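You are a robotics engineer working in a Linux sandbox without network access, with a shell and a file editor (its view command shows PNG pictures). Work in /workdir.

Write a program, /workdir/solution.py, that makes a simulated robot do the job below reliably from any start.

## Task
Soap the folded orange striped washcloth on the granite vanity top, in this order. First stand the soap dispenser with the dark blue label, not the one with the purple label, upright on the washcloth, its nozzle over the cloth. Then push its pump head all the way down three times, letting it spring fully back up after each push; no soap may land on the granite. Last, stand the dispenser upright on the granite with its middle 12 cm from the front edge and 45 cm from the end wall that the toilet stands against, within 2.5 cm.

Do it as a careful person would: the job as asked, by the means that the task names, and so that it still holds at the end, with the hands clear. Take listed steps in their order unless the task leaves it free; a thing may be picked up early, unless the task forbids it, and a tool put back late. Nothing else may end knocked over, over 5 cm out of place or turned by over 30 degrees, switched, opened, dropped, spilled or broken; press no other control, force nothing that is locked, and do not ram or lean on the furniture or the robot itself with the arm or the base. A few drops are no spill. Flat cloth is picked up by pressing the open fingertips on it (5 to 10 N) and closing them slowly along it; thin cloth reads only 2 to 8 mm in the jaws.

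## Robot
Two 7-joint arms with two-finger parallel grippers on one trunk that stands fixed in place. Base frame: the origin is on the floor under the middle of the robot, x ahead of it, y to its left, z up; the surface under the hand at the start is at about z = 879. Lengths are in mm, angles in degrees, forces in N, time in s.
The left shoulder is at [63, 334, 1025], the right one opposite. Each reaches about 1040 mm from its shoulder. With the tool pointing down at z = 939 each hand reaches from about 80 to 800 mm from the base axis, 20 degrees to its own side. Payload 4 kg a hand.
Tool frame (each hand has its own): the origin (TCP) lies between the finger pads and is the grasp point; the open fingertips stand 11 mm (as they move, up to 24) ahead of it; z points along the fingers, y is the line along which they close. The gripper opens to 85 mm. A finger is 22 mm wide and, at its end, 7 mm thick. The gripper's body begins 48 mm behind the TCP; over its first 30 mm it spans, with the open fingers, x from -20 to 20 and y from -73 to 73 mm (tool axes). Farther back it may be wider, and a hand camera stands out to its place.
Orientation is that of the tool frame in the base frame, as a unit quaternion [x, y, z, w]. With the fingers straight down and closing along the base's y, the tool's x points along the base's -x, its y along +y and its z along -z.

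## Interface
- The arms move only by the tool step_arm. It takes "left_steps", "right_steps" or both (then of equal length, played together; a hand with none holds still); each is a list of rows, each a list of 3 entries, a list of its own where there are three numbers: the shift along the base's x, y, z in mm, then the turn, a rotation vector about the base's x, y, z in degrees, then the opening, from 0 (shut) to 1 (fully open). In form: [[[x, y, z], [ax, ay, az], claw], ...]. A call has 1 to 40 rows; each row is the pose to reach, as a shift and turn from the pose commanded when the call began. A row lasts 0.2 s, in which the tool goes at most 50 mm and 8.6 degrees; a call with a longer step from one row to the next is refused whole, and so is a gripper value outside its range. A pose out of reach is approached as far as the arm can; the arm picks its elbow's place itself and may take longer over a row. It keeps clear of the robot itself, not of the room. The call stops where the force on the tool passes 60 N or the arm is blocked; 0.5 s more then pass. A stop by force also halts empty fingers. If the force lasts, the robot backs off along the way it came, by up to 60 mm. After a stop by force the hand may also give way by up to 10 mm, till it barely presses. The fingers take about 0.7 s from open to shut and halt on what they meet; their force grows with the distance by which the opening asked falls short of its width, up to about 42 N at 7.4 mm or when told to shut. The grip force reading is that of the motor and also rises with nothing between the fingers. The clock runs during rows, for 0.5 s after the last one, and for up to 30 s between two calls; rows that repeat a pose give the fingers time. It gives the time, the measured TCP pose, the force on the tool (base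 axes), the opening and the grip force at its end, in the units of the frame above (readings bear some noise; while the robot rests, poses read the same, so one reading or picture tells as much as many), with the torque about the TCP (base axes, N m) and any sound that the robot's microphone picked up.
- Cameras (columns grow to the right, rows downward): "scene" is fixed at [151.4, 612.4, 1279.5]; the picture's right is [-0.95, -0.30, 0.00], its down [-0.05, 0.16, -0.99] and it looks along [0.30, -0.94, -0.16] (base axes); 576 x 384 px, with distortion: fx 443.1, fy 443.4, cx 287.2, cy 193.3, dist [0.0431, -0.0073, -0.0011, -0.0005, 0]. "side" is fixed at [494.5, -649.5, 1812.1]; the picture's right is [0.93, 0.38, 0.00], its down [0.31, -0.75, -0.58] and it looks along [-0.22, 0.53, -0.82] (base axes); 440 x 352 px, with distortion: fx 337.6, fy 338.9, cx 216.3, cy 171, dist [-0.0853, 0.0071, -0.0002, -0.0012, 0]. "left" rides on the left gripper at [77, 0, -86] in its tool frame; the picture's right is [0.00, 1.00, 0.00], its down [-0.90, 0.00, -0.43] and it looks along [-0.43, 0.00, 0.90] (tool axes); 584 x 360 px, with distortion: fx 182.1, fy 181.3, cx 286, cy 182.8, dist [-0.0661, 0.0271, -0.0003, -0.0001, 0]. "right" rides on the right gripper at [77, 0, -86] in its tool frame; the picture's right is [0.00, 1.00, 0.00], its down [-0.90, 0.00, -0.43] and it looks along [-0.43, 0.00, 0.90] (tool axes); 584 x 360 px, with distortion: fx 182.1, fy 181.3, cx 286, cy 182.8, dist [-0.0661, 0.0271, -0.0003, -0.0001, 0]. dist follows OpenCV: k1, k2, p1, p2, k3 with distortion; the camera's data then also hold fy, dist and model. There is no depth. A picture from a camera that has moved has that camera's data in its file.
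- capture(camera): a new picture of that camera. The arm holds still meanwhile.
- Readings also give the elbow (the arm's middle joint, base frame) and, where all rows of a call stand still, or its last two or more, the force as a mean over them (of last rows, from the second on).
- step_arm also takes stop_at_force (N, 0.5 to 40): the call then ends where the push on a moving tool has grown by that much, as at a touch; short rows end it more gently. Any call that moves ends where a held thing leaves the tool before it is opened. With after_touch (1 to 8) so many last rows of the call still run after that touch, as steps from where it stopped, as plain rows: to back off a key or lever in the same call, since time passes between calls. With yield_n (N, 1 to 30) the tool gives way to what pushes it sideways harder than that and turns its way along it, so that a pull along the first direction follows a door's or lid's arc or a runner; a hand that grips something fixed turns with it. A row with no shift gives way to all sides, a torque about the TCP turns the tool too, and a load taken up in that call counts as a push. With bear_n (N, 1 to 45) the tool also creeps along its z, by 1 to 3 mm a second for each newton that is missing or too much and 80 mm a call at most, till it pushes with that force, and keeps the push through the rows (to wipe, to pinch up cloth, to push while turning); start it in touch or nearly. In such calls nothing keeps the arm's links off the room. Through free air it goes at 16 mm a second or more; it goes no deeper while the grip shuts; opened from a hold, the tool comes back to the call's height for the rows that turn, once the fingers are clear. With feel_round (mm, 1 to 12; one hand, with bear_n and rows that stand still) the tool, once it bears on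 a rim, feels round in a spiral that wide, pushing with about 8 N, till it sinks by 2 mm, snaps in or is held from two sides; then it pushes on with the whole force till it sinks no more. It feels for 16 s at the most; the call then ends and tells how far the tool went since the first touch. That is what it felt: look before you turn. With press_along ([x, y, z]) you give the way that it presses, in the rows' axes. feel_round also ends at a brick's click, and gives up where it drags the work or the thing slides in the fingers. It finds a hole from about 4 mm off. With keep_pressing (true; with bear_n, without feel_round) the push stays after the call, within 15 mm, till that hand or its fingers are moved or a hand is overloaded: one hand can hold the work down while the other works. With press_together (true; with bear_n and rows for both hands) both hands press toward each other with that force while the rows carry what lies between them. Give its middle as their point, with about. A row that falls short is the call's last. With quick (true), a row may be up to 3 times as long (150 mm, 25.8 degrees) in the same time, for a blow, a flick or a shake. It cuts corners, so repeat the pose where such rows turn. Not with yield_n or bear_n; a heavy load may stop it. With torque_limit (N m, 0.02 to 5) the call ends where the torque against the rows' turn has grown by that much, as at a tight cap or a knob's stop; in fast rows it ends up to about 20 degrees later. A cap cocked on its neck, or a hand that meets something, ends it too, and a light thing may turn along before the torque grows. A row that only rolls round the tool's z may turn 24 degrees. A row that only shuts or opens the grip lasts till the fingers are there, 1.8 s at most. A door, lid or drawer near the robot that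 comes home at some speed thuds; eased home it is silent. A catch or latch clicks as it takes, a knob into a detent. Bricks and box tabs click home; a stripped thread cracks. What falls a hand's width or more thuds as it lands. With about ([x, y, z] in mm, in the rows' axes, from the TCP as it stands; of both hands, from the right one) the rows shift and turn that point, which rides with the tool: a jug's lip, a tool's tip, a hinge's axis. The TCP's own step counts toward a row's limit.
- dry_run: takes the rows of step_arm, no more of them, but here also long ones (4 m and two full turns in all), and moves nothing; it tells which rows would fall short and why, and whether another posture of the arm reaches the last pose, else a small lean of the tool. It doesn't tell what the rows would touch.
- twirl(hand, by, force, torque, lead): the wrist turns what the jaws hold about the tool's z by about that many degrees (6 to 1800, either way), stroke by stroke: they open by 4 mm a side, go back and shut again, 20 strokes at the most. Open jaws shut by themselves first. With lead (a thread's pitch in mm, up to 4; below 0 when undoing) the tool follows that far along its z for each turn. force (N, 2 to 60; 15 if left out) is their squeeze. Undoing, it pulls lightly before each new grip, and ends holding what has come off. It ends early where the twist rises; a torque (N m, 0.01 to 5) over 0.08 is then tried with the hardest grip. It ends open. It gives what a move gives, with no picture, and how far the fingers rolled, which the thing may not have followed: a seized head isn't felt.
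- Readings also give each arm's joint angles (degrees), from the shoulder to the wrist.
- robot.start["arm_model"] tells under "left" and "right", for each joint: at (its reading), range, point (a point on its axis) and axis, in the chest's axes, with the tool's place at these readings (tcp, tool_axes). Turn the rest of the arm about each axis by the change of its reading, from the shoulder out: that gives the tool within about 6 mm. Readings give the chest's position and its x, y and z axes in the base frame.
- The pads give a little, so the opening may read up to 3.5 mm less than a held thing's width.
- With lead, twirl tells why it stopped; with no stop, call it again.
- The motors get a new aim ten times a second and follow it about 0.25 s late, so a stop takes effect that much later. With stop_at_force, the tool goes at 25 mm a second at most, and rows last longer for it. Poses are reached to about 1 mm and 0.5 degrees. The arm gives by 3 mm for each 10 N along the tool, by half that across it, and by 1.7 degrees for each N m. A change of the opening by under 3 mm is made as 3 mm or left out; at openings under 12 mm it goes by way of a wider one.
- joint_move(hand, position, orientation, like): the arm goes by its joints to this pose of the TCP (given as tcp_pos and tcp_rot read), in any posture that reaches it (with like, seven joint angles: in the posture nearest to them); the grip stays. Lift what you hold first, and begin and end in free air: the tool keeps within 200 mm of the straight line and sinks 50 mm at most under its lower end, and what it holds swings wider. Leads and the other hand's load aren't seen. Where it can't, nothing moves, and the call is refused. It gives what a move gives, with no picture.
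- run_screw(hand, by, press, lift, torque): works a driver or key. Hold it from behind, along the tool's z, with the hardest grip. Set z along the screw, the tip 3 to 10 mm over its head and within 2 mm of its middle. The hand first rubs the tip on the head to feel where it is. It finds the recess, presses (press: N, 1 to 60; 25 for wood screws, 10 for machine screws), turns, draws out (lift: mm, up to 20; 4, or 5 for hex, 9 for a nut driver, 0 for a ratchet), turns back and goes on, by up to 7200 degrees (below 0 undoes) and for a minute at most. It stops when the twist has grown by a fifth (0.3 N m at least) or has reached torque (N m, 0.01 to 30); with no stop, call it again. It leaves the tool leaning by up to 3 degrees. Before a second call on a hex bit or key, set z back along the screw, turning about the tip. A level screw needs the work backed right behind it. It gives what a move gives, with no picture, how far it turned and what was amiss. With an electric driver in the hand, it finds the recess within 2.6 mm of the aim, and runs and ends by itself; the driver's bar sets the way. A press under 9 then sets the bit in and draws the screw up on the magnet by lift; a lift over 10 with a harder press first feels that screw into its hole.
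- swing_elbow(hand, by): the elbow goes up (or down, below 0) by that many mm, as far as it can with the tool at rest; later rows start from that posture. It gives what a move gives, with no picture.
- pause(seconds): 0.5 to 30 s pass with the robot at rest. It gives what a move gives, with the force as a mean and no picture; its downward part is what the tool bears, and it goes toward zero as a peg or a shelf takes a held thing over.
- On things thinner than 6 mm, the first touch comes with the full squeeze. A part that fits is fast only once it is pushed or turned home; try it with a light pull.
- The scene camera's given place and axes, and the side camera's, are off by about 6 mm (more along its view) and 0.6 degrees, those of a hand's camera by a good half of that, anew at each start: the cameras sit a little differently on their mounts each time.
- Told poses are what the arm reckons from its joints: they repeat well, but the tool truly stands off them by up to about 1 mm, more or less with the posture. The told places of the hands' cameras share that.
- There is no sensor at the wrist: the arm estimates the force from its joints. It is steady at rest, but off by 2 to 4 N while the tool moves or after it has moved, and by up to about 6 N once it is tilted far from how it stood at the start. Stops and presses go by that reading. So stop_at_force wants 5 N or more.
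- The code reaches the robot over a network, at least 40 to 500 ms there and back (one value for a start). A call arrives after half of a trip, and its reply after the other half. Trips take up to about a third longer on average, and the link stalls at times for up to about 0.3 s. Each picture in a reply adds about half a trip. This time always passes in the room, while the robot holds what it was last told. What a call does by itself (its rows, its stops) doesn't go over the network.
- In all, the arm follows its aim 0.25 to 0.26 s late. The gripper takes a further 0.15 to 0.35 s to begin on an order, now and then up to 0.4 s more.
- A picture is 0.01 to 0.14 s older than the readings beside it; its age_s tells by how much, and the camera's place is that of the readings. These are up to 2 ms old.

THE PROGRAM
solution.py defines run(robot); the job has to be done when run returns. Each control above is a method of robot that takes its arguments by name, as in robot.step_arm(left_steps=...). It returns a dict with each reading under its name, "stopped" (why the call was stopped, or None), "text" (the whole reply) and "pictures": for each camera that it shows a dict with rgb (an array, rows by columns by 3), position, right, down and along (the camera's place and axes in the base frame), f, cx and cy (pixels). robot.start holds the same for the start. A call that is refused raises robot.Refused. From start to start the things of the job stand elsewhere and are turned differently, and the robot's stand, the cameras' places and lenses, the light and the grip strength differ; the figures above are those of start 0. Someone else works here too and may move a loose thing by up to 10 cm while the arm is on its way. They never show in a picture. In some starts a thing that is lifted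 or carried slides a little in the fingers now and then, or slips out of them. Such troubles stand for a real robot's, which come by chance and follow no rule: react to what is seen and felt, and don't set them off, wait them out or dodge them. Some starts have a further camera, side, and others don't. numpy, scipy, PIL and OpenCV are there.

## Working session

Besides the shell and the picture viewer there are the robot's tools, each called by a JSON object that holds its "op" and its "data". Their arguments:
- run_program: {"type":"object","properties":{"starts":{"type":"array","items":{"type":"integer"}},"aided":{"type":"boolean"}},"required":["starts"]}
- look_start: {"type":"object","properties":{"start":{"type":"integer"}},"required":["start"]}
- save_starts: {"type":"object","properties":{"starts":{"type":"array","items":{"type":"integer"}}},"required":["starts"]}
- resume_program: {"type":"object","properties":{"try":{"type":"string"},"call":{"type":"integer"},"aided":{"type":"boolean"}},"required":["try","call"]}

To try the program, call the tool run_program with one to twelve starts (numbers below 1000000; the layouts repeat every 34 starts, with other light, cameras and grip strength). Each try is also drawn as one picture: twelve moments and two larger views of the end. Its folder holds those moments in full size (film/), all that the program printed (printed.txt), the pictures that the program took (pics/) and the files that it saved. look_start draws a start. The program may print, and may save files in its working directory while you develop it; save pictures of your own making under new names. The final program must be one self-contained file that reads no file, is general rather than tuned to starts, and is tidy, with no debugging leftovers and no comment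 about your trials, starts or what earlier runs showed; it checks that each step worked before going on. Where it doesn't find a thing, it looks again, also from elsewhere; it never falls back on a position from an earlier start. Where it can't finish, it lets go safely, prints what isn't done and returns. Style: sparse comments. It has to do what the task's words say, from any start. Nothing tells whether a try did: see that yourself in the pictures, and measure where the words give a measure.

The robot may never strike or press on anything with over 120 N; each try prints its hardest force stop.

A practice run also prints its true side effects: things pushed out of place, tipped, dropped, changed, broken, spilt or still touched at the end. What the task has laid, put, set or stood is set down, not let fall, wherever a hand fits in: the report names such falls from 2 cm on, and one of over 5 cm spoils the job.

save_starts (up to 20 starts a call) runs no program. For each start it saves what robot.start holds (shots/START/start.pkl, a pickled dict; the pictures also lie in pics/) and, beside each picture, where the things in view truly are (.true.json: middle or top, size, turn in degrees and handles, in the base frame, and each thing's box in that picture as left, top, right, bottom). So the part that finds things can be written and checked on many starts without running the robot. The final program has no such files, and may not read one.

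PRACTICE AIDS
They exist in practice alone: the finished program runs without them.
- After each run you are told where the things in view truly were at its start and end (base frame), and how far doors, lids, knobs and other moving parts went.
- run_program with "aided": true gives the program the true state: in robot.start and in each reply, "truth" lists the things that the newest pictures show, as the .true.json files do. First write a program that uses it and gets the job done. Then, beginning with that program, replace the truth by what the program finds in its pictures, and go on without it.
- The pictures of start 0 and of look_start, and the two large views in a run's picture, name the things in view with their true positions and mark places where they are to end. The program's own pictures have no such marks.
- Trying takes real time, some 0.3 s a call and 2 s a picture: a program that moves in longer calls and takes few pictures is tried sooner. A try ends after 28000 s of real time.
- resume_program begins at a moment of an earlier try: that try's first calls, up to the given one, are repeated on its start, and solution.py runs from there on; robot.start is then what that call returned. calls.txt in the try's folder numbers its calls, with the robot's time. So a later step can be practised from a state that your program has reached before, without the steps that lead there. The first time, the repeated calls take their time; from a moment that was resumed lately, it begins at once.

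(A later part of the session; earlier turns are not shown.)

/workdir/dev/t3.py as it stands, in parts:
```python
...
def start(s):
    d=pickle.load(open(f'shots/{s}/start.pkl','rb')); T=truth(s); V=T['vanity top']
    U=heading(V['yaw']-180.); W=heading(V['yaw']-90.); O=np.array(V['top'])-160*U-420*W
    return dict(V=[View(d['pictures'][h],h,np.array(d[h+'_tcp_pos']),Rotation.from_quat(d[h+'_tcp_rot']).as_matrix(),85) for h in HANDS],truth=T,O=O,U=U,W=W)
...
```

```bash
cd /workdir && sed -n 520,1021p solution.py
```

```text
    def change(self, hand, position, axes):
        turn = Rotation.from_matrix(axes @ self.axes(hand).T).as_rotvec(degrees=True)
        return position - self.position(hand), turn

    def reaches(self, hand, poses):
        shifts, turns = zip(*(self.change(hand, *pose) for pose in poses))
        return "would fall short" not in self.robot.dry_run(**self.rows(hand, shifts, turns))["text"]

    def play(self, hand, shifts, turns=None, **options):
        """Run rows, which count from the pose last commanded; tells why they were stopped, if so."""
        turns = np.zeros_like(shifts) if turns is None else turns
        self.now.update(self.robot.step_arm(**self.rows(hand, shifts, turns), **options))
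        return self.now["stopped"]

    def move(self, hand, position, axes=None, pace=45):
        """Go straight through free air, easing in and out; pace is the longest row."""
        shift, turn = self.change(hand, position, self.axes(hand) if axes is None else axes)
        count = int(min(40, 1 + 1.5 * max(np.linalg.norm(shift) / pace, np.linalg.norm(turn) / 8 * 45 / max(pace, 25))))
        share = np.arange(1, count + 1)[:, None] / count
        share = share ** 2 * (3 - 2 * share)
        stopped = self.play(hand, share * shift, share * turn)
        if stopped or np.linalg.norm(self.position(hand) - position) > 8:
            raise Trouble(f"the {hand} hand did not get where it was sent ({stopped or 'out of reach'})")

    def pause(self, seconds):
        self.now.update(self.robot.pause(seconds=seconds))

    def set_opening(self, hand, opening):
        if opening != self.asked[hand]:
            self.asked[hand] = opening
            self.play(hand, np.zeros((1, 3)))

    def turn_over(self, hand, height):
        """Bring the hand before its shoulder with the camera on top, where the wrist has room to turn."""
        for ahead in (390, 340, 440):
            position = self.shoulder[hand] * [1, 0.85, 0] + [ahead, 0, height]
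            orientation = Rotation.from_matrix(tool_axes(-8 * np.sign(position[1]), 30)).as_quat()
            try:
                self.now.update(self.robot.joint_move(hand=hand, position=position.tolist(),
                                                      orientation=orientation.tolist(), like=[0, 0, 0, 70, 0, 80, 0]))
            except self.robot.Refused:
                continue
            if np.linalg.norm(self.position(hand) - position) < 10:
                return
        raise Trouble(f"the {hand} hand could not be turned over")


def other(hand):
    return HANDS[1 - HANDS.index(hand)]


def grasp_pose(foot, azimuth, tilt, back=0):
    """The pose that has the collar between the pads near their tips, or one so far back from it."""
    axes = tool_axes(azimuth, tilt)
    return foot + UP * COLLAR_HEIGHT - (8 + back) * axes[:, 2], axes


def held_foot(arms, hand):
    """Where the foot of a dispenser is that this hand holds by the collar."""
    return arms.position(hand) + 8 * arms.axes(hand)[:, 2] - UP * COLLAR_HEIGHT


def push_pose(point, azimuth, tilt):
    """The pose in which the lowest part of the shut fingertips is at this point."""
    axes = tool_axes(azimuth, tilt)
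    return point - axes @ [-11 * min(tilt / 10, 1), 0, 24], axes


def clearance(points, pose, opening=GRASP_OPENING):
    """The least distance from these points to the gripper, as it comes in along its fingers to this pose."""
    boxes = gripper_boxes(opening)
    boxes[:, 0, 2] -= STANDOFF
    local = ((points - pose[0]) @ pose[1])[:, None]
    return np.linalg.norm(np.maximum(np.maximum(boxes[:, 0] - local, local - boxes[:, 1]), 0), axis=2).min(initial=100)


def rank_grasps(arms, dispenser, goal, obstacles):
    """Ways (hand, azimuth, tilt, azimuth at the goal) to move the dispenser by its collar, best first."""
    foot, ways = dispenser.at(0), []

    def cost(hand, place, azimuth, tilt):
        strain = max(arms.strain(hand, *grasp_pose(place + UP * up, azimuth, tilt, back))
                     for up, back in ((0, 0), (CARRY_HEIGHT, 0), (0, STANDOFF)))
        if strain > 1:
            return np.inf
        near = obstacles[(level_distance(obstacles, place) < 250) & (obstacles[:, 2] > place[2] + 70)]
        crowding = max(0, 30 - clearance(near, grasp_pose(place, azimuth, tilt)))
        return 25 * strain ** 2 + crowding ** 2 / 10 + 0.3 * abs(wrap(azimuth - bearing(place - arms.shoulder[hand])))

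    for hand, tilt in itertools.product(HANDS, range(30, 86, 5)):
        firsts, lasts = (bearing(place - arms.shoulder[hand]) + np.arange(-60, 61, 10) for place in (foot, goal))
        last_costs = np.array([cost(hand, goal, last, tilt) for last in lasts])
        for first in firsts:
            room = min(clearance(dispenser.nozzle_points(), grasp_pose(foot, first, tilt), opening)
                       for opening in (2 * HEAD_RADIUS, GRASP_OPENING))
            costs = last_costs + 0.2 * abs(wrap(lasts - first))
            # Fingers near the level can get caught between collar and nozzle if the dispenser slides.
            lean = 0.7 * abs(tilt - 40) + 3 * max(0, tilt - 55)
            total = cost(hand, foot, first, tilt) + costs.min() + lean + 3 * max(0, 12 - room)
            if room > 6 and np.isfinite(total):
                ways.append((total, hand, first, tilt, lasts[costs.argmin()]))
    return [way[1:] for way in sorted(ways)]


def way_out(dispenser, end, obstacles, dark_things):
    """The first two stops of the dispenser, unturned: it leaves a tight place narrow end first."""
    start, ahead = dispenser.at(0), heading(dispenser.nozzle)
    if level_distance(obstacles, start).min() > 130:
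        return start, start
    squeeze = np.column_stack([ahead, heading(dispenser.nozzle + 90) * BODY_SHORT / BODY_LONG])
    tree = spatial.cKDTree(obstacles @ squeeze)
    # Thin parts, such as a tap's lever, may reach out unseen from the nearest dark thing.
    nearest = min(dark_things, key=lambda point: level_distance(point, start), default=start)
    aside = start - 8 * ahead * np.sign((nearest - start) @ ahead)
    if tree.query(aside @ squeeze)[0] > BODY_SHORT + 14:
        start = aside
    angles = np.arange(0, 360, 5.0)
    exits = start + 80 * heading(angles)
    gaps = tree.query(np.linspace(start, exits, 10) @ squeeze)[0] - BODY_SHORT
    crowding = (np.maximum(0, 18 - gaps) ** 2).mean(0)
    broadside = (heading(angles) @ ahead) ** 2
    return start, exits[(level_distance(exits, end) + 5 * crowding + 600 * broadside).argmin()]


def detour(counter, start, end, obstacles):
    """The corner of a short way over the top that keeps the dispenser's body off the obstacles."""
    tree = spatial.cKDTree(obstacles[:, :2])
    offsets = np.arange(-200, 201, 20)
    corners = grid((start + end) / 2, counter.inward, counter.leftward, offsets, offsets).reshape(-1, 3)
    inward = counter.measure(corners)[:, 0]
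    corners = corners[(inward > 2 * BODY_LONG) & (inward < TOP_DEPTH - BODY_LONG)]
    costs = 0.05 * level_distance(corners, (start + end) / 2)
    for tip in (start, end):
        gaps = tree.query(np.linspace(tip, corners, 25)[..., :2])[0] - BODY_LONG
        costs = costs + level_distance(corners, tip) * (1 + (np.maximum(0, 35 - gaps) ** 2).mean(0) / 100)
    return corners[costs.argmin()]


def rank_vantages(arms, counter, hand, targets):
    """High poses from which this hand's camera sees the targets, out of the other arm's way, best first."""
    middle, poses = np.mean(targets, 0), []
    busy = np.concatenate([np.linspace(arms.shoulder[other(hand)], target, 12) for target in targets])
    for distance, direction in itertools.product(range(250, 701, 50), range(-105, 106, 15)):
        spot = (middle - distance * heading(direction)) * [1, 1, 0] + UP * (counter.origin[2] + LOOK_HEIGHT)
        natural = bearing(spot - arms.shoulder[hand])
        azimuth = natural + np.clip(wrap(direction - natural), -60, 60)
        aside = wrap(direction - azimuth)
        tilt = np.clip(np.degrees(np.arctan2(distance * np.cos(np.radians(aside)), LOOK_HEIGHT)) + 5, 35, 60)
        pose = spot, tool_axes(azimuth, tilt)
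        strain = arms.strain(hand, *pose)
        own_side = (spot - middle)[1] * arms.shoulder[hand][1] > 0
        if (own_side and abs(spot[1]) < 450 and counter.measure(spot)[0] < 300 and strain < 0.7
                and level_distance(busy, spot).min() > 270):
            poses.append((distance + 3 * abs(aside) + 100 * strain, len(poses), pose))
    return [pose for *_, pose in sorted(poses)]


class Job:
    def __init__(self, robot):
        self.arms = Arms(robot)
        self.views = [self.arms.view(hand, robot.start["pictures"][hand]) for hand in HANDS]
        self.top, self.cameras = TOP_GUESS, None
        self.counter = self.cloth = self.goal = self.dispenser = self.dark_things = self.obstacles = None
        self.width, self.slides, self.pushes = 0, [0], 0
        self.to_do = ["stand the dispenser on the cloth", "push the pump three times", "stand it at its place"]

    # Looking

    def snap(self, *hands):
        views = [self.arms.view(hand) for hand in hands or HANDS]
        for view in views if self.cameras else ():
            view.correct(*self.cameras[view.hand])
        return views

    def travel(self, hand, position, axes):
        """Take an empty hand to a pose, over the heads of the things on the top."""
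        here, height = self.arms.position(hand), self.top + TRAVEL_HEIGHT
        turn = np.linalg.norm(self.arms.change(hand, position, axes)[1])
        if level_distance(here, position) > 20 or turn > 12:
            if here[2] < height - 5:
                self.arms.move(hand, here + UP * (height - here[2]))
            if position[2] < height - 5:
                self.arms.move(hand, position + UP * (height - position[2]), axes)
        self.arms.move(hand, position, axes)

    def go_to_first(self, hand, poses):
        for pose in poses[:8]:
            if self.arms.reaches(hand, [pose]):
                self.travel(hand, *pose)
                return

    def watch(self, hand, *targets, skip=0):
        self.go_to_first(hand, rank_vantages(self.arms, self.counter, hand, targets)[skip:])

    def map_top(self):
        """Calibrate the cameras on all the views so far and fit the front edge; tells if that worked."""
        for view in self.views:
            view.position, view.axes = view.told
        calibration = calibrate(self.views, self.top)
        if calibration is None:
            return False
        errors, self.top = calibration
        for view in self.views:
            view.position, view.axes = view.mounted(errors[view.hand])
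        self.cameras = {hand: (errors[hand], *exposure) for hand, exposure in exposures(self.views, self.top).items()}
        for view in self.views:
            view.correct(*self.cameras[view.hand])
        counter = guess_front(self.views, self.top)
        self.counter = counter and refine_front(self.views, counter)
        return self.counter is not None

    def find_things(self):
        """Turn the hands over and find the top, the cloth and the blue soap, looking round if need be."""
        for hand in HANDS:
            self.arms.turn_over(hand, self.top + LOOK_HEIGHT + 10)
            self.arms.set_opening(hand, GRASP_OPENING)
        homes = {hand: self.arms.position(hand) for hand in HANDS}
        for azimuth, tilt in ((0, 0), (0, 55), (-40, 45), (40, 45)):
            for hand in HANDS if tilt else ():
                self.go_to_first(hand, [(homes[hand] + 80 * heading(0), tool_axes(azimuth, tilt))])
            self.views += self.snap()
            if self.map_top():
                self.cloth, soap = find_cloth(self.views, self.counter), find_soap(self.views, self.counter)
                if self.cloth is not None and len(soap):
                    return soap[0]
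        raise Trouble("the granite top, the cloth or the blue dispenser was not found")

    def look_for_wall(self):
        """Work along the front edge to the right till the end wall has been seen from near enough."""
        start = place = self.counter.measure(self.cloth)[1]
        for inward in (60, 130, 60, 130):
            spot = self.counter.point(inward, place, LOOK_HEIGHT)
            azimuth = bearing(spot - self.arms.shoulder["right"])
            azimuth += np.clip(wrap(self.counter.angle - 60 - azimuth), -30, 30)
            poses = [(spot - back * heading(azimuth), tool_axes(azimuth, tilt))
                     for back in (0, 60, 120, 180) for tilt in (30, 40, 50, 60)]
            self.go_to_first("right", [pose for pose in poses if self.arms.strain("right", *pose) < 0.9])
            self.views += self.snap("right")
            wall = find_end_wall(self.views, self.counter, start)
            if wall is not None and place - wall < GOAL_FROM_WALL + 50:
                return
            place = place - 150 if wall is None else wall + GOAL_FROM_WALL

    def survey(self):
        soap = self.find_things()
        self.look_for_wall()
        for hand in HANDS:
            self.watch(hand, soap)
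        self.views += self.snap()
        wall = find_end_wall(self.views, self.counter, self.counter.measure(self.cloth)[1]) if self.map_top() else None
        if wall is None:
            raise Trouble("the front edge or the end wall was not found")
        self.goal = self.counter.point(GOAL_FROM_EDGE, wall + GOAL_FROM_WALL)
        views = self.views
        self.locate(soap)
        self.dark_things = find_dark_things(views, self.counter, self.dispenser)
        neighbour = find_neighbour(views, self.counter, self.dispenser)
        self.obstacles = np.concatenate([self.counter.mirror(), self.dark_things, neighbour])

    def track_cloth(self, views):
        """Fit the cloth in the views that were taken since it last moved, and keep those."""
        cloth = find_cloth(views, self.counter, last_seen=self.cloth)
        if cloth is not None:
            self.views = self.views[:14] + views if cloth is self.cloth else views
            pooled_fit = find_cloth(self.views, self.counter)
            self.cloth = cloth if pooled_fit is None else pooled_fit

    def locate(self, near):
        """Find the dispenser and the cloth in fresh pictures; tells whether a hand had to move for it."""
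        views = []
        for attempt in range(4):
            for hand in HANDS if attempt else ():
                self.watch(hand, near, skip=3 * (attempt - 1))
            views += self.snap()
            self.track_cloth(views[-2:])
            dispenser = find_dispenser(views, self.counter, self.cloth, self.dispenser)
            if dispenser is not None:
                self.dispenser = dispenser
                return attempt > 0
        raise Trouble("the blue dispenser was not seen standing")

    def still_there(self):
        """A look from right above, where the hand's shadow may dim the head."""
        views = self.snap()
        (_, here), (_, around) = (fit_head(views, self.counter, self.dispenser.head, reach, 0) for reach in (6, 100))
        return here > max(0.15, 0.4 * around)

    # Moving the dispenser

    def choose_grasp(self, goal, skip):
        foot, up = self.dispenser.at(0), UP * CARRY_HEIGHT
        ways = rank_grasps(self.arms, self.dispenser, goal, self.obstacles)
        for hand, first, tilt, last in (ways[skip:] + ways)[:12]:
            self.watch(other(hand), foot, goal)
            if self.arms.reaches(hand, [grasp_pose(foot + 2 * up, first, tilt, STANDOFF), grasp_pose(foot, first, tilt),
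                                        grasp_pose(foot + up, first, tilt), grasp_pose(goal + up, last, tilt),
                                        grasp_pose(goal, last, tilt), grasp_pose(goal, last, tilt, STANDOFF)]):
                return hand, first, tilt, last
        raise Trouble("no hand reaches both the dispenser and its place")

    def pick(self, hand, azimuth, tilt):
        """Shut the fingers on the collar, after a last look from close by; tells whether they hold it."""
        arms, planned = self.arms, self.dispenser
        self.travel(hand, *grasp_pose(planned.at(0), azimuth, tilt, STANDOFF))
        arms.set_opening(hand, GRASP_OPENING)
        looked_round = self.locate(planned.at(0))
        seen = self.dispenser
        if looked_round or level_distance(seen.head, planned.head) > 15 or abs(wrap(seen.nozzle - planned.nozzle)) > 12:
            return False
        arms.move(hand, *grasp_pose(seen.at(0), azimuth, tilt), pace=20)
        arms.set_opening(hand, 0)
        self.width, self.slides = arms.opening(hand), [0, 0]
        if abs(self.width - 2 * HEAD_RADIUS) < 5:
            return True
        self.let_go(hand)
        self.locate(seen.at(0))
        return False

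    @property
    def slid(self):
        return max(self.slides[-1], np.median(self.slides[-3:]))

    def grips_firmly(self, hand):
        return self.arms.holds(hand) and self.arms.opening(hand) > self.width - 1.3

    def check_hold(self, hand):
        """See how far the dispenser has slid down; a failing hold is borne only over the cloth's edge."""
        foot = held_foot(self.arms, hand)
        over_edge = abs(level_distance(foot, self.cloth) - 0.6 * CLOTH_SIDE) < BODY_LONG + 10
        if not (self.grips_firmly(hand) or self.arms.holds(hand) and over_edge):
            raise Trouble("the dispenser slipped in the fingers")
        self.slides.append(find_slide(self.snap(hand)[0], foot + UP * HEAD_HEIGHT, self.arms.azimuth(hand)))

    def carry(self, hand, foot, azimuth, tilt):
        """Take the held dispenser to low over this place, in short stages that make up for any slide."""
        here, turn = held_foot(self.arms, hand), wrap(azimuth - self.arms.azimuth(hand))
        for left in np.linspace(1, 0, 2 + int(level_distance(here, foot) / CARRY_STAGE))[1:]:
            place = (foot + left * (here - foot)) * [1, 1, 0] + UP * (self.top + CARRY_HEIGHT)
            for _ in range(3):
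                before = self.slid
                self.arms.move(hand, *grasp_pose(place + UP * before, azimuth - left * turn, tilt), pace=20)
                self.check_hold(hand)
                if self.slid < before + 6:
                    break

    def set_down(self, hand):
        """Lower the held dispenser till it bears on what is under it."""
        arms = self.arms
        surface = self.cloth[2] if level_distance(held_foot(arms, hand), self.cloth) < 0.6 * CLOTH_SIDE else self.top
        # One that has slid far hangs by its head, where a brisk touch would work the pump.
        row = 1.5 if self.slid > FAR_SLIDE else 3
        for _ in range(5):
            before = held_foot(arms, hand)[2]
            depths = np.arange(row, max(before - surface, 0) + 16, row)[:40]
            stopped, height = arms.play(hand, -depths[:, None] * UP, stop_at_force=7), held_foot(arms, hand)[2]
            if not arms.holds(hand) or stopped and (height < surface + self.slid + 5 or height > before - 3):
                return
            if height < surface - 10:
                break
        raise Trouble("the dispenser did not come to stand")

    def let_go(self, hand):
        self.arms.set_opening(hand, GRASP_OPENING)
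        self.arms.move(hand, self.arms.position(hand) - STANDOFF * self.arms.axes(hand)[:, 2], pace=25)

    def transfer(self, onto_cloth, attempt):
        """One go at standing the dispenser on the cloth or at its last place; it ends with a new look."""
        hand, first, tilt, last = self.choose_grasp(self.cloth if onto_cloth else self.goal, skip=3 * (attempt // 2))
        if not self.pick(hand, first, tilt):
            return
        goal = self.cloth if onto_cloth else self.goal
        start, clear = way_out(self.dispenser, goal, self.obstacles, self.dark_things)
        corner = detour(self.counter, clear, goal, self.obstacles)
        share = level_distance(clear, corner) / (level_distance(clear, corner) + level_distance(corner, goal) + 1)
        passed = []
        try:
            for stop in ((start, first), (clear, first), (corner, first + share * wrap(last - first))):
                self.carry(hand, *stop, tilt)
                passed.append(stop)
            for _ in range(3):
                self.carry(hand, goal, last, tilt)
                if onto_cloth:
                    self.track_cloth(self.snap())
                if not onto_cloth or level_distance(self.cloth, goal) < 12:
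                    break
                goal = self.cloth
            self.set_down(hand)
        except Trouble as trouble:
            print(f"Trying again: {trouble}.")
            with contextlib.suppress(Trouble):
                while passed and self.grips_firmly(hand):
                    self.carry(hand, *passed.pop(), tilt)
            if self.arms.holds(hand):
                self.set_down(hand)
        self.dispenser.nozzle += wrap(self.arms.azimuth(hand) - first)
        place = held_foot(self.arms, hand)
        self.let_go(hand)
        self.locate(place)

    def stands_on_cloth(self):
        tip = self.dispenser.head + NOZZLE_REACH * heading(self.dispenser.nozzle)
        return (level_distance(self.dispenser.head, self.cloth) < 25
                and level_distance(tip, self.cloth) < CLOTH_SIDE / 2 - 15)

    def stands_at_goal(self):
        return level_distance(self.dispenser.head, self.goal) < 10

    def stand(self, onto_cloth):
        stands = self.stands_on_cloth if onto_cloth else self.stands_at_goal
        for attempt in range(8):
            if stands():
                return
            self.transfer(onto_cloth, attempt)
        if not stands():
            raise Trouble("the dispenser could not be stood in its place")

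    # Pumping

    def choose_push(self, worker):
        """The most upright way (hand, azimuth, tilt) to push the head, with the hand at work if it can."""
        head = self.dispenser.head
        for tilt, hand in itertools.product(range(0, 61, 5), (worker, other(worker))):
            azimuth = bearing(head - self.arms.shoulder[hand])
            poses = [push_pose(head + UP * up, azimuth, tilt + 20 * (hand != worker)) for up in (45, -40)]
            if max(self.arms.strain(hand, *pose) for pose in poses) < 0.85 and self.arms.reaches(hand, poses):
                return hand, azimuth, tilt + 20 * (hand != worker)
        raise Trouble("no hand reaches the pump head")

    def stroke(self, hand, azimuth, tilt):
        """Push the head in steps till it is felt on its end stop, and rise clear; tells whether it was met."""
        arms = self.arms
        arms.move(hand, *push_pose(self.dispenser.head + 8 * UP, azimuth, tilt), pace=15)
        start, idle = arms.position(hand)[2], arms.push(hand)
        depths, forces, travel, bottomed, lagging = [0], [0], 0, False, False
        while not (bottomed or lagging) and depths[-1] < (40 if forces[-1] > 3 else 24):
            if arms.play(hand, -UP * PUSH_STEP * np.array([[0.5], [1], [1], [1]])):
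                break
            depths.append(start - arms.position(hand)[2])
            forces.append(max(forces[-1], arms.push(hand) - idle))
            travel = depths[-1] - np.interp(2.5, forces, depths)
            bottomed = forces[-1] > PUSH_FORCE or travel > PUMP_STROKE and depths[-1] - depths[-2] < 1
            lagging = not bottomed and PUSH_STEP * (len(depths) - 1) - depths[-1] > 22
        if lagging:
            # A far-stretched arm gives so much that it only presses harder in one unbroken push.
            rest = float(np.clip(PUSH_FORCE - forces[-1], 5, 40))
            bottomed = bool(arms.play(hand, -UP * np.arange(3, 73, 3)[:, None], stop_at_force=rest))
        rise = PUSH_STEP * len(depths)
        arms.play(hand, UP * np.linspace(0.1, 1, 10)[:, None] * rise)
        if lagging:
            travel += start + rise - arms.position(hand)[2] - depths[-1]
        arms.move(hand, *push_pose(self.dispenser.head + 45 * UP, azimuth, tilt))
        if travel > 0 and not (bottomed and travel > PUMP_STROKE):
            raise Trouble("the pump head was not felt to go from its top to its end stop")
        arms.pause(1.5)
        return bottomed

    def pump(self):
        for _ in range(5):
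            self.stand(onto_cloth=True)
            worker = min(HANDS, key=lambda hand: np.linalg.norm(self.arms.position(hand) - self.dispenser.head))
            hand, azimuth, tilt = self.choose_push(worker)
            if hand != worker:
                self.watch(worker, self.cloth)
            self.travel(hand, *push_pose(self.dispenser.head + 45 * UP, azimuth, tilt))
            self.arms.set_opening(hand, 0)
            while self.still_there() and self.stroke(hand, azimuth, tilt):
                self.pushes += 1
                if self.pushes == PUSHES:
                    return
            self.watch(hand, self.cloth)
            self.locate(self.cloth)
        raise Trouble("the pump head was not met where it was seen")

    def withdraw(self):
        """Set down what a hand still holds, and raise both hands clear."""
        for hand in HANDS:
            try:
                if self.arms.holds(hand):
                    self.set_down(hand)
                    self.let_go(hand)
                here = self.arms.position(hand)
                if here[2] < self.top + TRAVEL_HEIGHT:
                    self.arms.move(hand, here + UP * (self.top + TRAVEL_HEIGHT + 20 - here[2]))
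            except (Trouble, self.arms.robot.Refused) as trouble:
                print(f"The {hand} hand stays where it is: {trouble}.")

    def do(self):
        self.survey()
        for step in (lambda: self.stand(onto_cloth=True), self.pump, lambda: self.stand(onto_cloth=False)):
            step()
            del self.to_do[0]


def run(robot):
    job = Job(robot)
    try:
        job.do()
    except (Trouble, robot.Refused) as trouble:
        print(f"Stopped: {trouble}. Not done: {'; '.join(job.to_do)}.")
    else:
        print("Done: the cloth is soaped and the dispenser stands at its place.")
    job.withdraw()
```

{"op": "run_program", "data": {"starts": [1020,1021,1022,1023,1024,1025]}}

```text
start 1020: the program ran to its end; ended at 177 s after 130 calls; force stops 0; side effects: none; picture: runs/033_start1020/film.png
truly, at the start (base frame, mm): blue soap bottle middle [429.0, 40.0, 961.0], turned -145.0 degrees; orange washcloth middle [335.0, -123.0, 890.0], its own corners [[425.0, -21.0, 882.0], [409.0, -18.0, 887.0], [409.0, -15.0, 893.0], [426.0, -37.0, 897.0]], 27% lying open; blue soap pump middle [424.0, 46.0, 1072.0], slid to -0.0 (shut 0.0, open 13.0); vanity top top [390.0, -380.0, 879.0], turned 180.0 degrees; lilac soap pump middle [684.0, 29.0, 1044.0], slid to -0.0 (shut 0.0, open 13.0); tall plastic cup middle [615.0, -76.0, 963.0], turned -125.0 degrees; mini hair clip jaw middle [500.0, -90.0, 884.0], turned to -0.0 degrees (shut 0.0, open 55.0); lilac soap bottle middle [690.0, 24.0, 947.0], turned -130.0 degrees
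truly, at the end (base frame, mm): blue soap bottle middle [351.0, -351.0, 961.0], turned -160.0 degrees; orange washcloth middle [335.0, -123.0, 890.0], its own corners [[425.0, -21.0, 882.0], [409.0, -18.0, 887.0], [409.0, -15.0, 893.0], [426.0, -38.0, 897.0]], 27% lying open; blue soap pump middle [348.0, -344.0, 1072.0], slid to -0.0 (shut 0.0, open 13.0); vanity top top [390.0, -380.0, 879.0], turned 180.0 degrees; paper towel roll middle [534.0, -564.0, 1023.0], turned 180.0 degrees; paper towel stand middle [534.0, -564.0, 1040.0], turned -145.0 degrees
truly, parts that move: blue soap pump slides from 0 (shut) to 13 (open) mm: -0 at the start, -0 to 13 on the way, -0 at the end; lilac soap pump slides from 0 (shut) to 13 (open) mm: -0 at the start, -0 to -0 on the way, -0 at the end; mini hair clip jaw turns from 0 (shut) to 55 (open) degrees: -0 at the start, -0 to -0 on the way, -0 at the end; bathroom spray trigger turns from 0 (shut) to 22 (open) degrees: -0 at the start, -0 to -0 on the way, -0 at the end; hot faucet handle turns from 0 (shut) to 75 (open) degrees: 0 at the start, 0 to 0 on the way, 0 at the end; cold faucet handle turns from 0 (shut) to 75 (open) degrees: 0 at the start, 0 to 0 on the way, 0 at the end; sink drain lift rod slides from 0 (shut) to 24 (open) mm: -0 at the start, -0 to -0 on the way, -0 at the end; glass spray trigger turns from 0 (shut) to 22 (open) degrees: -0 at the start, -0 to -0 on the way, -0 at the end
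Done: the cloth is soaped and the dispenser stands at its place.

start 1021: the program ran to its end; ended at 172 s after 139 calls; force stops 0; side effects: none; picture: runs/033_start1021/film.png
truly, at the start (base frame, mm): blue soap bottle middle [458.0, 87.0, 961.0], turned -145.0 degrees; orange washcloth middle [335.0, -73.0, 890.0], its own corners [[425.0, 29.0, 882.0], [409.0, 32.0, 887.0], [409.0, 35.0, 893.0], [426.0, 13.0, 897.0]], 27% lying open; blue soap pump middle [454.0, 93.0, 1072.0], slid to -0.0 (shut 0.0, open 13.0); vanity top top [390.0, -330.0, 879.0], turned 180.0 degrees; lilac soap pump middle [684.0, 79.0, 1044.0], slid to -0.0 (shut 0.0, open 13.0); tall plastic cup middle [615.0, -26.0, 963.0], turned -125.0 degrees; paper towel roll middle [534.0, -514.0, 1023.0], turned 180.0 degrees; lilac soap bottle middle [690.0, 74.0, 947.0], turned -130.0 degrees
truly, at the end (base frame, mm): blue soap bottle middle [350.0, -304.0, 961.0], turned -146.0 degrees; orange washcloth middle [335.0, -73.0, 890.0], its own corners [[425.0, 29.0, 882.0], [409.0, 32.0, 887.0], [409.0, 35.0, 893.0], [426.0, 12.0, 897.0]], 27% lying open; blue soap pump middle [346.0, -297.0, 1072.0], slid to -0.0 (shut 0.0, open 13.0); vanity top top [390.0, -330.0, 879.0], turned 180.0 degrees; paper towel roll middle [534.0, -514.0, 1023.0], turned 180.0 degrees; paper towel stand middle [534.0, -514.0, 1040.0], turned -145.0 degrees; lilac soap pump middle [684.0, 79.0, 1044.0], slid to -0.0 (shut 0.0, open 13.0); mini hair clip jaw middle [465.0, 8.0, 884.0], turned to -0.0 degrees (shut 0.0, open 55.0); cold faucet handle middle [677.0, 262.0, 944.0], turned to 0.0 degrees (shut 0.0, open 75.0)
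truly, parts that move: blue soap pump slides from 0 (shut) to 13 (open) mm: -0 at the start, -0 to 13 on the way, -0 at the end; lilac soap pump slides from 0 (shut) to 13 (open) mm: -0 at the start, -0 to -0 on the way, -0 at the end; cold faucet handle turns from 0 (shut) to 75 (open) degrees: 0 at the start, 0 to 0 on the way, 0 at the end; bathroom spray trigger turns from 0 (shut) to 22 (open) degrees: -0 at the start, -0 to -0 on the way, -0 at the end; hot faucet handle turns from 0 (shut) to 75 (open) degrees: 0 at the start, 0 to 0 on the way, 0 at the end; sink drain lift rod slides from 0 (shut) to 24 (open) mm: -0 at the start, -0 to -0 on the way, -0 at the end; wipes tub lid turns from 0 (shut) to 120 (open) degrees: -0 at the start, -0 to -0 on the way, -0 at the end; glass spray trigger turns from 0 (shut) to 22 (open) degrees: -0 at the start, -0 to -0 on the way, -0 at the end
Done: the cloth is soaped and the dispenser stands at its place.

start 1022: the program ran to its end; ended at 276 s after 176 calls; force stops 0; side effects: none; picture: runs/033_start1022/film.png
truly, at the start (base frame, mm): blue soap bottle middle [633.0, 210.0, 961.0], turned -144.0 degrees; orange washcloth middle [335.0, -73.0, 890.0], its own corners [[425.0, 29.0, 882.0], [409.0, 32.0, 887.0], [409.0, 35.0, 893.0], [426.0, 13.0, 897.0]], 27% lying open; blue soap pump middle [628.0, 217.0, 1072.0], slid to -0.0 (shut 0.0, open 13.0); vanity top top [390.0, -330.0, 879.0], turned 180.0 degrees; tall plastic cup middle [615.0, -26.0, 963.0], turned -125.0 degrees; lilac soap pump middle [684.0, 79.0, 1044.0], slid to -0.0 (shut 0.0, open 13.0)
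truly, at the end (base frame, mm): blue soap bottle middle [351.0, -301.0, 961.0], turned -159.0 degrees; orange washcloth middle [335.0, -73.0, 890.0], its own corners [[425.0, 29.0, 882.0], [409.0, 32.0, 887.0], [409.0, 35.0, 893.0], [426.0, 12.0, 897.0]], 27% lying open; blue soap pump middle [348.0, -294.0, 1072.0], slid to -0.0 (shut 0.0, open 13.0); vanity top top [390.0, -330.0, 879.0], turned 180.0 degrees; paper towel roll middle [534.0, -514.0, 1023.0], turned 180.0 degrees; paper towel stand middle [534.0, -514.0, 1040.0], turned -145.0 degrees; tall plastic cup middle [615.0, -26.0, 963.0], turned -125.0 degrees; lilac soap pump middle [684.0, 79.0, 1044.0], slid to -0.0 (shut 0.0, open 13.0)
truly, parts that move: blue soap pump slides from 0 (shut) to 13 (open) mm: -0 at the start, -0 to 13 on the way, -0 at the end; lilac soap pump slides from 0 (shut) to 13 (open) mm: -0 at the start, -0 to -0 on the way, -0 at the end; cold faucet handle turns from 0 (shut) to 75 (open) degrees: -0 at the start, -0 to -0 on the way, -0 at the end; bathroom spray trigger turns from 0 (shut) to 22 (open) degrees: -0 at the start, -0 to -0 on the way, -0 at the end; hot faucet handle turns from 0 (shut) to 75 (open) degrees: 0 at the start, 0 to 0 on the way, 0 at the end; sink drain lift rod slides from 0 (shut) to 24 (open) mm: -0 at the start, -0 to -0 on the way, -0 at the end; bathroom outlet test button slides from 0 (shut) to 3 (open) mm: -0 at the start, -0 to -0 on the way, -0 at the end; bathroom outlet reset button slides from 0 (shut) to 3 (open) mm: -0 at the start, -0 to -0 on the way, -0 at the end
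Done: the cloth is soaped and the dispenser stands at its place.

start 1023: the program ran to its end; ended at 177 s after 134 calls; force stops 0; side effects: none; picture: runs/033_start1023/film.png
truly, at the start (base frame, mm): blue soap bottle middle [770.0, 251.0, 961.0], turned -100.0 degrees; orange washcloth middle [783.0, 44.0, 890.0], its own corners [[775.0, 179.0, 882.0], [762.0, 171.0, 887.0], [759.0, 173.0, 893.0], [787.0, 169.0, 897.0]], 27% lying open; blue soap pump middle [762.0, 252.0, 1072.0], slid to -0.0 (shut 0.0, open 13.0); vanity top top [1004.0, -99.0, 879.0], turned -135.0 degrees
truly, at the end (base frame, mm): blue soap bottle middle [961.0, -106.0, 961.0], turned -176.0 degrees; orange washcloth middle [783.0, 44.0, 890.0], its own corners [[775.0, 179.0, 882.0], [761.0, 171.0, 887.0], [760.0, 172.0, 893.0], [787.0, 168.0, 897.0]], 27% lying open; blue soap pump middle [961.0, -98.0, 1072.0], slid to -0.0 (shut 0.0, open 13.0); vanity top top [1004.0, -99.0, 879.0], turned -135.0 degrees; lilac soap pump middle [923.0, 398.0, 1044.0], slid to -0.0 (shut 0.0, open 13.0); cold faucet handle middle [789.0, 523.0, 944.0], turned to 0.0 degrees (shut 0.0, open 75.0); paper towel roll middle [1236.0, -127.0, 1023.0], turned -135.0 degrees; tall plastic cup middle [948.0, 275.0, 963.0], turned -80.0 degrees; sink drain lift rod middle [766.0, 590.0, 951.0], slid to -0.0 (shut 0.0, open 24.0); lilac soap bottle middle [931.0, 399.0, 947.0], turned -85.0 degrees; hot faucet handle middle [698.0, 613.0, 944.0], turned to 0.0 degrees (shut 0.0, open 75.0); paper towel stand middle [1236.0, -127.0, 1040.0], turned -100.0 degrees
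truly, parts that move: blue soap pump slides from 0 (shut) to 13 (open) mm: -0 at the start, -0 to 8.5 on the way, -0 at the end; bathroom spray trigger turns from 0 (shut) to 22 (open) degrees: -0 at the start, -0 to -0 on the way, -0 at the end; wipes tub lid turns from 0 (shut) to 120 (open) degrees: -0 at the start, -0 to -0 on the way, -0 at the end; hot faucet handle turns from 0 (shut) to 75 (open) degrees: 0 at the start, 0 to 0 on the way, 0 at the end; glass spray trigger turns from 0 (shut) to 22 (open) degrees: -0 at the start, -0 to -0 on the way, -0 at the end; cold faucet handle turns from 0 (shut) to 75 (open) degrees: 0 at the start, 0 to 0 on the way, 0 at the end; sink drain lift rod slides from 0 (shut) to 24 (open) mm: -0 at the start, -0 to -0 on the way, -0 at the end; lilac soap pump slides from 0 (shut) to 13 (open) mm: -0 at the start, -0 to -0 on the way, -0 at the end
Done: the cloth is soaped and the dispenser stands at its place.

start 1024: the program ran to its end; ended at 169 s after 157 calls; force stops 0; side effects: none; picture: runs/033_start1024/film.png
truly, at the start (base frame, mm): blue soap bottle middle [682.0, 176.0, 961.0], turned -145.0 degrees; orange washcloth middle [335.0, -73.0, 890.0], its own corners [[425.0, 29.0, 882.0], [409.0, 32.0, 887.0], [409.0, 35.0, 893.0], [426.0, 13.0, 897.0]], 27% lying open; blue soap pump middle [678.0, 181.0, 1072.0], slid to -0.0 (shut 0.0, open 13.0); vanity top top [390.0, -330.0, 879.0], turned 180.0 degrees; lilac soap pump middle [684.0, 79.0, 1044.0], slid to -0.0 (shut 0.0, open 13.0); tall plastic cup middle [615.0, -26.0, 963.0], turned -125.0 degrees
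truly, at the end (base frame, mm): blue soap bottle middle [349.0, -303.0, 961.0], turned -148.0 degrees; orange washcloth middle [335.0, -73.0, 890.0], its own corners [[425.0, 29.0, 882.0], [409.0, 32.0, 887.0], [409.0, 35.0, 893.0], [426.0, 12.0, 897.0]], 27% lying open; blue soap pump middle [345.0, -296.0, 1072.0], slid to -0.0 (shut 0.0, open 13.0); vanity top top [390.0, -330.0, 879.0], turned 180.0 degrees; paper towel roll middle [534.0, -514.0, 1023.0], turned 180.0 degrees; paper towel stand middle [534.0, -514.0, 1040.0], turned -145.0 degrees; lilac soap pump middle [684.0, 79.0, 1044.0], slid to -0.0 (shut 0.0, open 13.0); cold faucet handle middle [677.0, 262.0, 944.0], turned to 0.2 degrees (shut 0.0, open 75.0)
truly, parts that move: blue soap pump slides from 0 (shut) to 13 (open) mm: -0 at the start, -0 to 13 on the way, -0 at the end; lilac soap pump slides from 0 (shut) to 13 (open) mm: -0 at the start, -0 to -0 on the way, -0 at the end; cold faucet handle turns from 0 (shut) to 75 (open) degrees: 0.1 at the start, 0.1 to 0.2 on the way, 0.2 at the end; bathroom spray trigger turns from 0 (shut) to 22 (open) degrees: -0 at the start, -0 to -0 on the way, -0 at the end; hot faucet handle turns from 0 (shut) to 75 (open) degrees: 0 at the start, 0 to 0 on the way, 0 at the end; sink drain lift rod slides from 0 (shut) to 24 (open) mm: -0 at the start, -0 to -0 on the way, -0 at the end; bathroom outlet reset button slides from 0 (shut) to 3 (open) mm: -0 at the start, -0 to -0 on the way, -0 at the end; bathroom outlet test button slides from 0 (shut) to 3 (open) mm: -0 at the start, -0 to -0 on the way, -0 at the end
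Done: the cloth is soaped and the dispenser stands at its place.

start 1025: the program ran to its end; ended at 211 s after 145 calls; force stops 0; side effects: none; picture: runs/033_start1025/film.png
truly, at the start (base frame, mm): blue soap bottle middle [634.0, 217.0, 961.0], turned -143.0 degrees; orange washcloth middle [335.0, -73.0, 890.0], its own corners [[425.0, 29.0, 882.0], [409.0, 32.0, 887.0], [409.0, 35.0, 893.0], [426.0, 13.0, 897.0]], 27% lying open; blue soap pump middle [629.0, 223.0, 1072.0], slid to -0.0 (shut 0.0, open 13.0); vanity top top [390.0, -330.0, 879.0], turned 180.0 degrees; tall plastic cup middle [615.0, -26.0, 963.0], turned -125.0 degrees; lilac soap pump middle [684.0, 79.0, 1044.0], slid to -0.0 (shut 0.0, open 13.0)
truly, at the end (base frame, mm): blue soap bottle middle [350.0, -303.0, 961.0], turned -147.0 degrees; orange washcloth middle [335.0, -73.0, 890.0], its own corners [[425.0, 29.0, 882.0], [409.0, 32.0, 887.0], [409.0, 35.0, 893.0], [425.0, 12.0, 897.0]], 27% lying open; blue soap pump middle [346.0, -297.0, 1072.0], slid to -0.0 (shut 0.0, open 13.0); vanity top top [390.0, -330.0, 879.0], turned 180.0 degrees; paper towel roll middle [534.0, -514.0, 1023.0], turned 180.0 degrees; paper towel stand middle [534.0, -514.0, 1040.0], turned -145.0 degrees; lilac soap pump middle [684.0, 79.0, 1044.0], slid to -0.0 (shut 0.0, open 13.0)
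truly, parts that move: blue soap pump slides from 0 (shut) to 13 (open) mm: -0 at the start, -0 to 13 on the way, -0 at the end; lilac soap pump slides from 0 (shut) to 13 (open) mm: -0 at the start, -0 to -0 on the way, -0 at the end; cold faucet handle turns from 0 (shut) to 75 (open) degrees: -0 at the start, -0 to -0 on the way, -0 at the end; bathroom spray trigger turns from 0 (shut) to 22 (open) degrees: -0 at the start, -0 to -0 on the way, -0 at the end; hot faucet handle turns from 0 (shut) to 75 (open) degrees: 0 at the start, 0 to 0 on the way, 0 at the end; sink drain lift rod slides from 0 (shut) to 24 (open) mm: -0 at the start, -0 to -0 on the way, -0 at the end; wipes tub lid turns from 0 (shut) to 120 (open) degrees: -0 at the start, -0 to -0 on the way, -0 at the end; glass spray trigger turns from 0 (shut) to 22 (open) degrees: -0 at the start, -0 to -0 on the way, -0 at the end
Done: the cloth is soaped and the dispenser stands at its place.
```

View /workdir/runs/033_start1023/film.png

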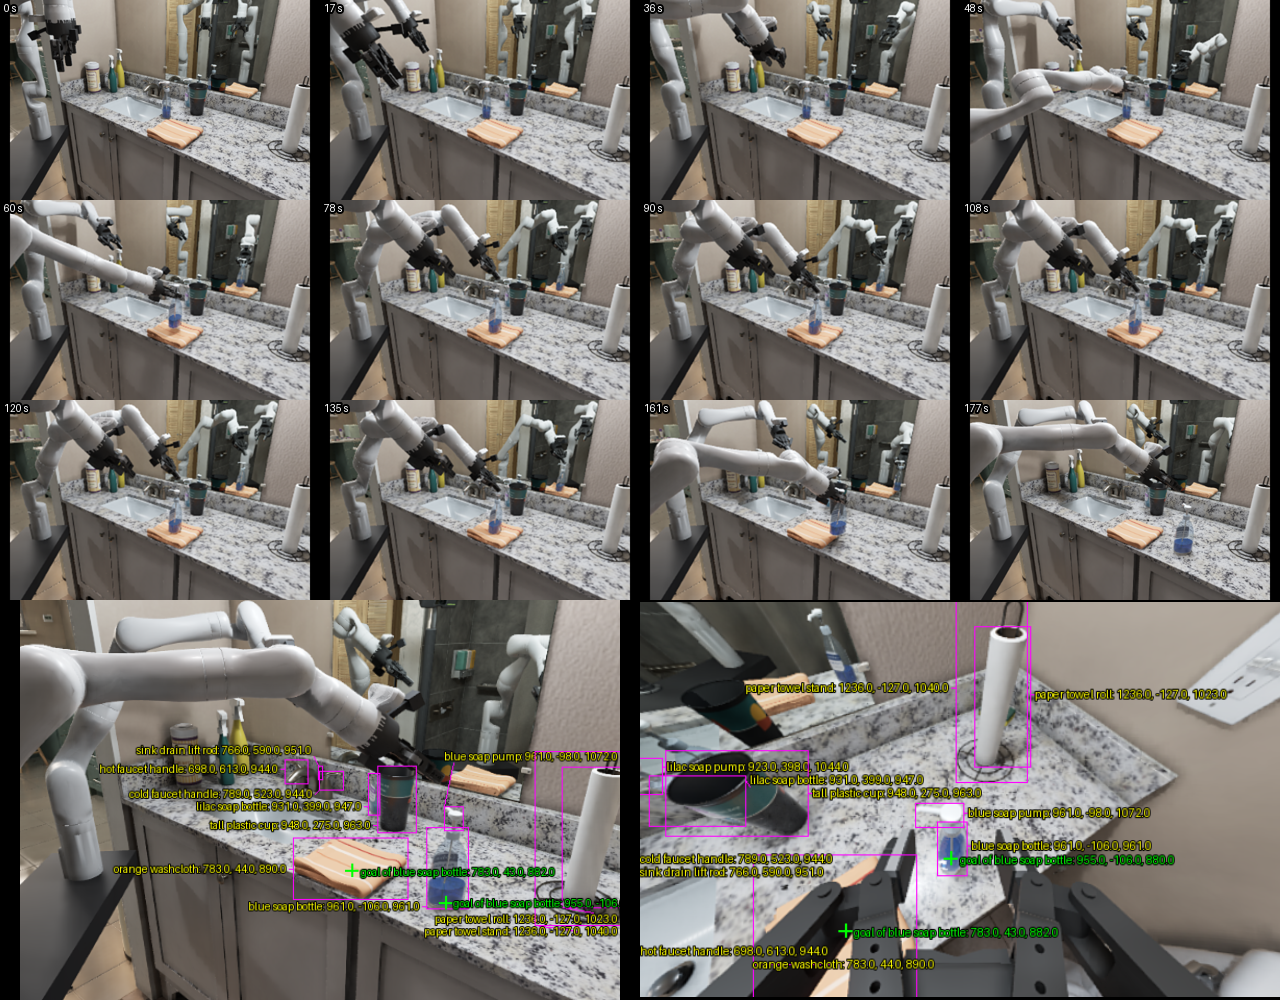

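```bash
cd /workdir && ls runs/033_start1023 runs/033_start1023/film && cat runs/033_start1023/printed.txt && cut -c1-220 runs/033_start1023/calls.txt | sed -n 60,110p
```

```text
runs/033_start1023:
calls.txt
film
film.png
pics
printed.txt
solution.py

runs/033_start1023/film:
00_0s.png
01_17s.png
02_36s.png
03_48s.png
04_60s.png
05_78s.png
06_90s.png
07_108s.png
08_120s.png
09_135s.png
10_161s.png
11_177s.png
Done: the cloth is soaped and the dispenser stands at its place.
60 77.0 s step_arm
61 78.4 s step_arm
62 78.5 s capture
63 78.8 s capture
64 80.3 s step_arm
65 81.8 s step_arm
66 83.2 s step_arm
67 84.6 s step_arm
68 86.1 s step_arm
69 87.5 s step_arm
70 89.0 s step_arm
71 90.4 s step_arm
72 93.5 s step_arm
73 96.2 s step_arm
74 97.2 s step_arm
75 99.3 s pause
76 99.4 s capture
77 99.6 s capture
78 101.2 s step_arm
79 102.6 s step_arm
80 104.1 s step_arm
81 105.5 s step_arm
82 107.0 s step_arm
83 108.4 s step_arm
84 109.8 s step_arm
85 111.3 s step_arm
86 114.3 s step_arm
87 117.0 s step_arm
88 118.0 s step_arm
89 120.1 s pause
90 120.2 s capture
91 120.4 s capture
92 122.0 s step_arm
93 123.4 s step_arm
94 124.9 s step_arm
95 126.3 s step_arm
96 127.8 s step_arm
97 129.2 s step_arm
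98 130.6 s step_arm
99 132.1 s step_arm
100 135.2 s step_arm
101 137.8 s step_arm
102 138.8 s step_arm
103 140.9 s pause
104 141.3 s dry_run
105 144.0 s step_arm
106 144.1 s dry_run
107 147.1 s step_arm
108 148.3 s step_arm
109 148.4 s capture
110 148.6 s capture
```

```bash
cd /workdir && cp solution.py dev/final_v1.py && md5sum solution.py && cat > solution.py <<'EOF'
def run(robot):
    print({k: robot.start[k] for k in ("time_s", "left_tcp_pos", "left_force")})
EOF
```

```text
9c6e9e10e27f8b364dcd4eb641ebf937  solution.py
```

{"op": "resume_program", "data": {"try": "033_start1023", "call": 89}}

```text
start 1023: the program ran to its end; ended at 120 s after 0 calls; force stops 0; side effects: soap blue pump was pressed out of turn; picture: runs/034_start1023/film.png
truly, at the start (base frame, mm): blue soap bottle middle [770.0, 251.0, 961.0], turned -100.0 degrees; orange washcloth middle [783.0, 44.0, 890.0], its own corners [[775.0, 179.0, 882.0], [762.0, 171.0, 887.0], [759.0, 173.0, 893.0], [787.0, 169.0, 897.0]], 27% lying open; blue soap pump middle [762.0, 252.0, 1072.0], slid to -0.0 (shut 0.0, open 13.0); vanity top top [1004.0, -99.0, 879.0], turned -135.0 degrees
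truly, at the end (base frame, mm): blue soap bottle middle [786.0, 49.0, 979.0], turned -132.0 degrees; orange washcloth middle [783.0, 44.0, 890.0], its own corners [[775.0, 179.0, 882.0], [761.0, 171.0, 887.0], [760.0, 172.0, 893.0], [787.0, 168.0, 897.0]], 27% lying open; blue soap pump middle [781.0, 53.0, 1091.0], slid to -0.0 (shut 0.0, open 13.0); vanity top top [1004.0, -99.0, 879.0], turned -135.0 degrees; tall plastic cup middle [948.0, 275.0, 963.0], turned -80.0 degrees; lilac soap pump middle [923.0, 398.0, 1044.0], slid to -0.0 (shut 0.0, open 13.0); lilac soap bottle middle [931.0, 399.0, 947.0], turned -85.0 degrees
truly, parts that move: blue soap pump slides from 0 (shut) to 13 (open) mm: -0 at the start, -0 to 8.5 on the way, -0 at the end; bathroom spray trigger turns from 0 (shut) to 22 (open) degrees: -0 at the start, -0 to -0 on the way, -0 at the end; wipes tub lid turns from 0 (shut) to 120 (open) degrees: -0 at the start, -0 to -0 on the way, -0 at the end; hot faucet handle turns from 0 (shut) to 75 (open) degrees: 0 at the start, 0 to 0 on the way, 0 at the end; glass spray trigger turns from 0 (shut) to 22 (open) degrees: -0 at the start, -0 to -0 on the way, -0 at the end; cold faucet handle turns from 0 (shut) to 75 (open) degrees: 0 at the start, 0 to 0 on the way, 0 at the end; sink drain lift rod slides from 0 (shut) to 24 (open) mm: -0 at the start, -0 to -0 on the way, -0 at the end; lilac soap pump slides from 0 (shut) to 13 (open) mm: -0 at the start, -0 to -0 on the way, -0 at the end
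{'time_s': 120.1, 'left_tcp_pos': [781.6, 52.1, 1168.1], 'left_force': [-0.2, 0.9, 2.0]}
```

{"op": "resume_program", "data": {"try": "033_start1023", "call": 103}}

```text
start 1023: the program ran to its end; ended at 141 s after 0 calls; force stops 0; side effects: none; picture: runs/035_start1023/film.png
truly, at the start (base frame, mm): blue soap bottle middle [770.0, 251.0, 961.0], turned -100.0 degrees; orange washcloth middle [783.0, 44.0, 890.0], its own corners [[775.0, 179.0, 882.0], [762.0, 171.0, 887.0], [759.0, 173.0, 893.0], [787.0, 169.0, 897.0]], 27% lying open; blue soap pump middle [762.0, 252.0, 1072.0], slid to -0.0 (shut 0.0, open 13.0); vanity top top [1004.0, -99.0, 879.0], turned -135.0 degrees
truly, at the end (base frame, mm): blue soap bottle middle [784.0, 49.0, 979.0], turned -132.0 degrees; orange washcloth middle [783.0, 44.0, 890.0], its own corners [[775.0, 179.0, 882.0], [761.0, 171.0, 887.0], [760.0, 172.0, 893.0], [787.0, 168.0, 897.0]], 27% lying open; blue soap pump middle [780.0, 52.0, 1091.0], slid to -0.0 (shut 0.0, open 13.0); vanity top top [1004.0, -99.0, 879.0], turned -135.0 degrees; tall plastic cup middle [948.0, 275.0, 963.0], turned -80.0 degrees; lilac soap pump middle [923.0, 398.0, 1044.0], slid to -0.0 (shut 0.0, open 13.0); lilac soap bottle middle [931.0, 399.0, 947.0], turned -85.0 degrees
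truly, parts that move: blue soap pump slides from 0 (shut) to 13 (open) mm: -0 at the start, -0 to 7.8 on the way, -0 at the end; lilac soap pump slides from 0 (shut) to 13 (open) mm: -0 at the start, -0 to -0 on the way, -0 at the end
{'time_s': 140.9, 'left_tcp_pos': [780.9, 52.5, 1167.6], 'left_force': [-1.1, -1.4, 0.8]}
```

```bash
cd /workdir && cp dev/final_v1.py solution.py && md5sum solution.py && ls runs | tail -4 && ls runs/033_start1023/pics | tail -50 | tr '\n' ' '
```

```text
9c6e9e10e27f8b364dcd4eb641ebf937  solution.py
033_start1024
033_start1025
034_start1023
035_start1023
052_right.json 052_right.png 054_right.json 054_right.png 057_right.json 057_right.png 058_left.json 058_left.png 059_right.json 059_right.png 064_left.json 064_left.png 065_right.json 065_right.png 074_left.json 074_left.png 075_right.json 075_right.png 091_left.json 091_left.png 092_right.json 092_right.png 108_left.json 108_left.png 109_right.json 109_right.png 131_left.json 131_left.png 132_right.json 132_right.png 137_right.json 137_right.png 139_right.json 139_right.png 141_right.json 141_right.png 143_right.json 143_right.png 146_right.json 146_right.png 148_right.json 148_right.png 150_right.json 150_right.png 152_right.json 152_right.png 157_left.json 157_left.png 158_right.json 158_right.png 
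```

```bash
cd /workdir && md5sum solution.py dev/final_v1.py runs/033_start1023/solution.py && wc -l solution.py
```

```text
9c6e9e10e27f8b364dcd4eb641ebf937  solution.py
9c6e9e10e27f8b364dcd4eb641ebf937  dev/final_v1.py
9c6e9e10e27f8b364dcd4eb641ebf937  runs/033_start1023/solution.py
1021 solution.py
```

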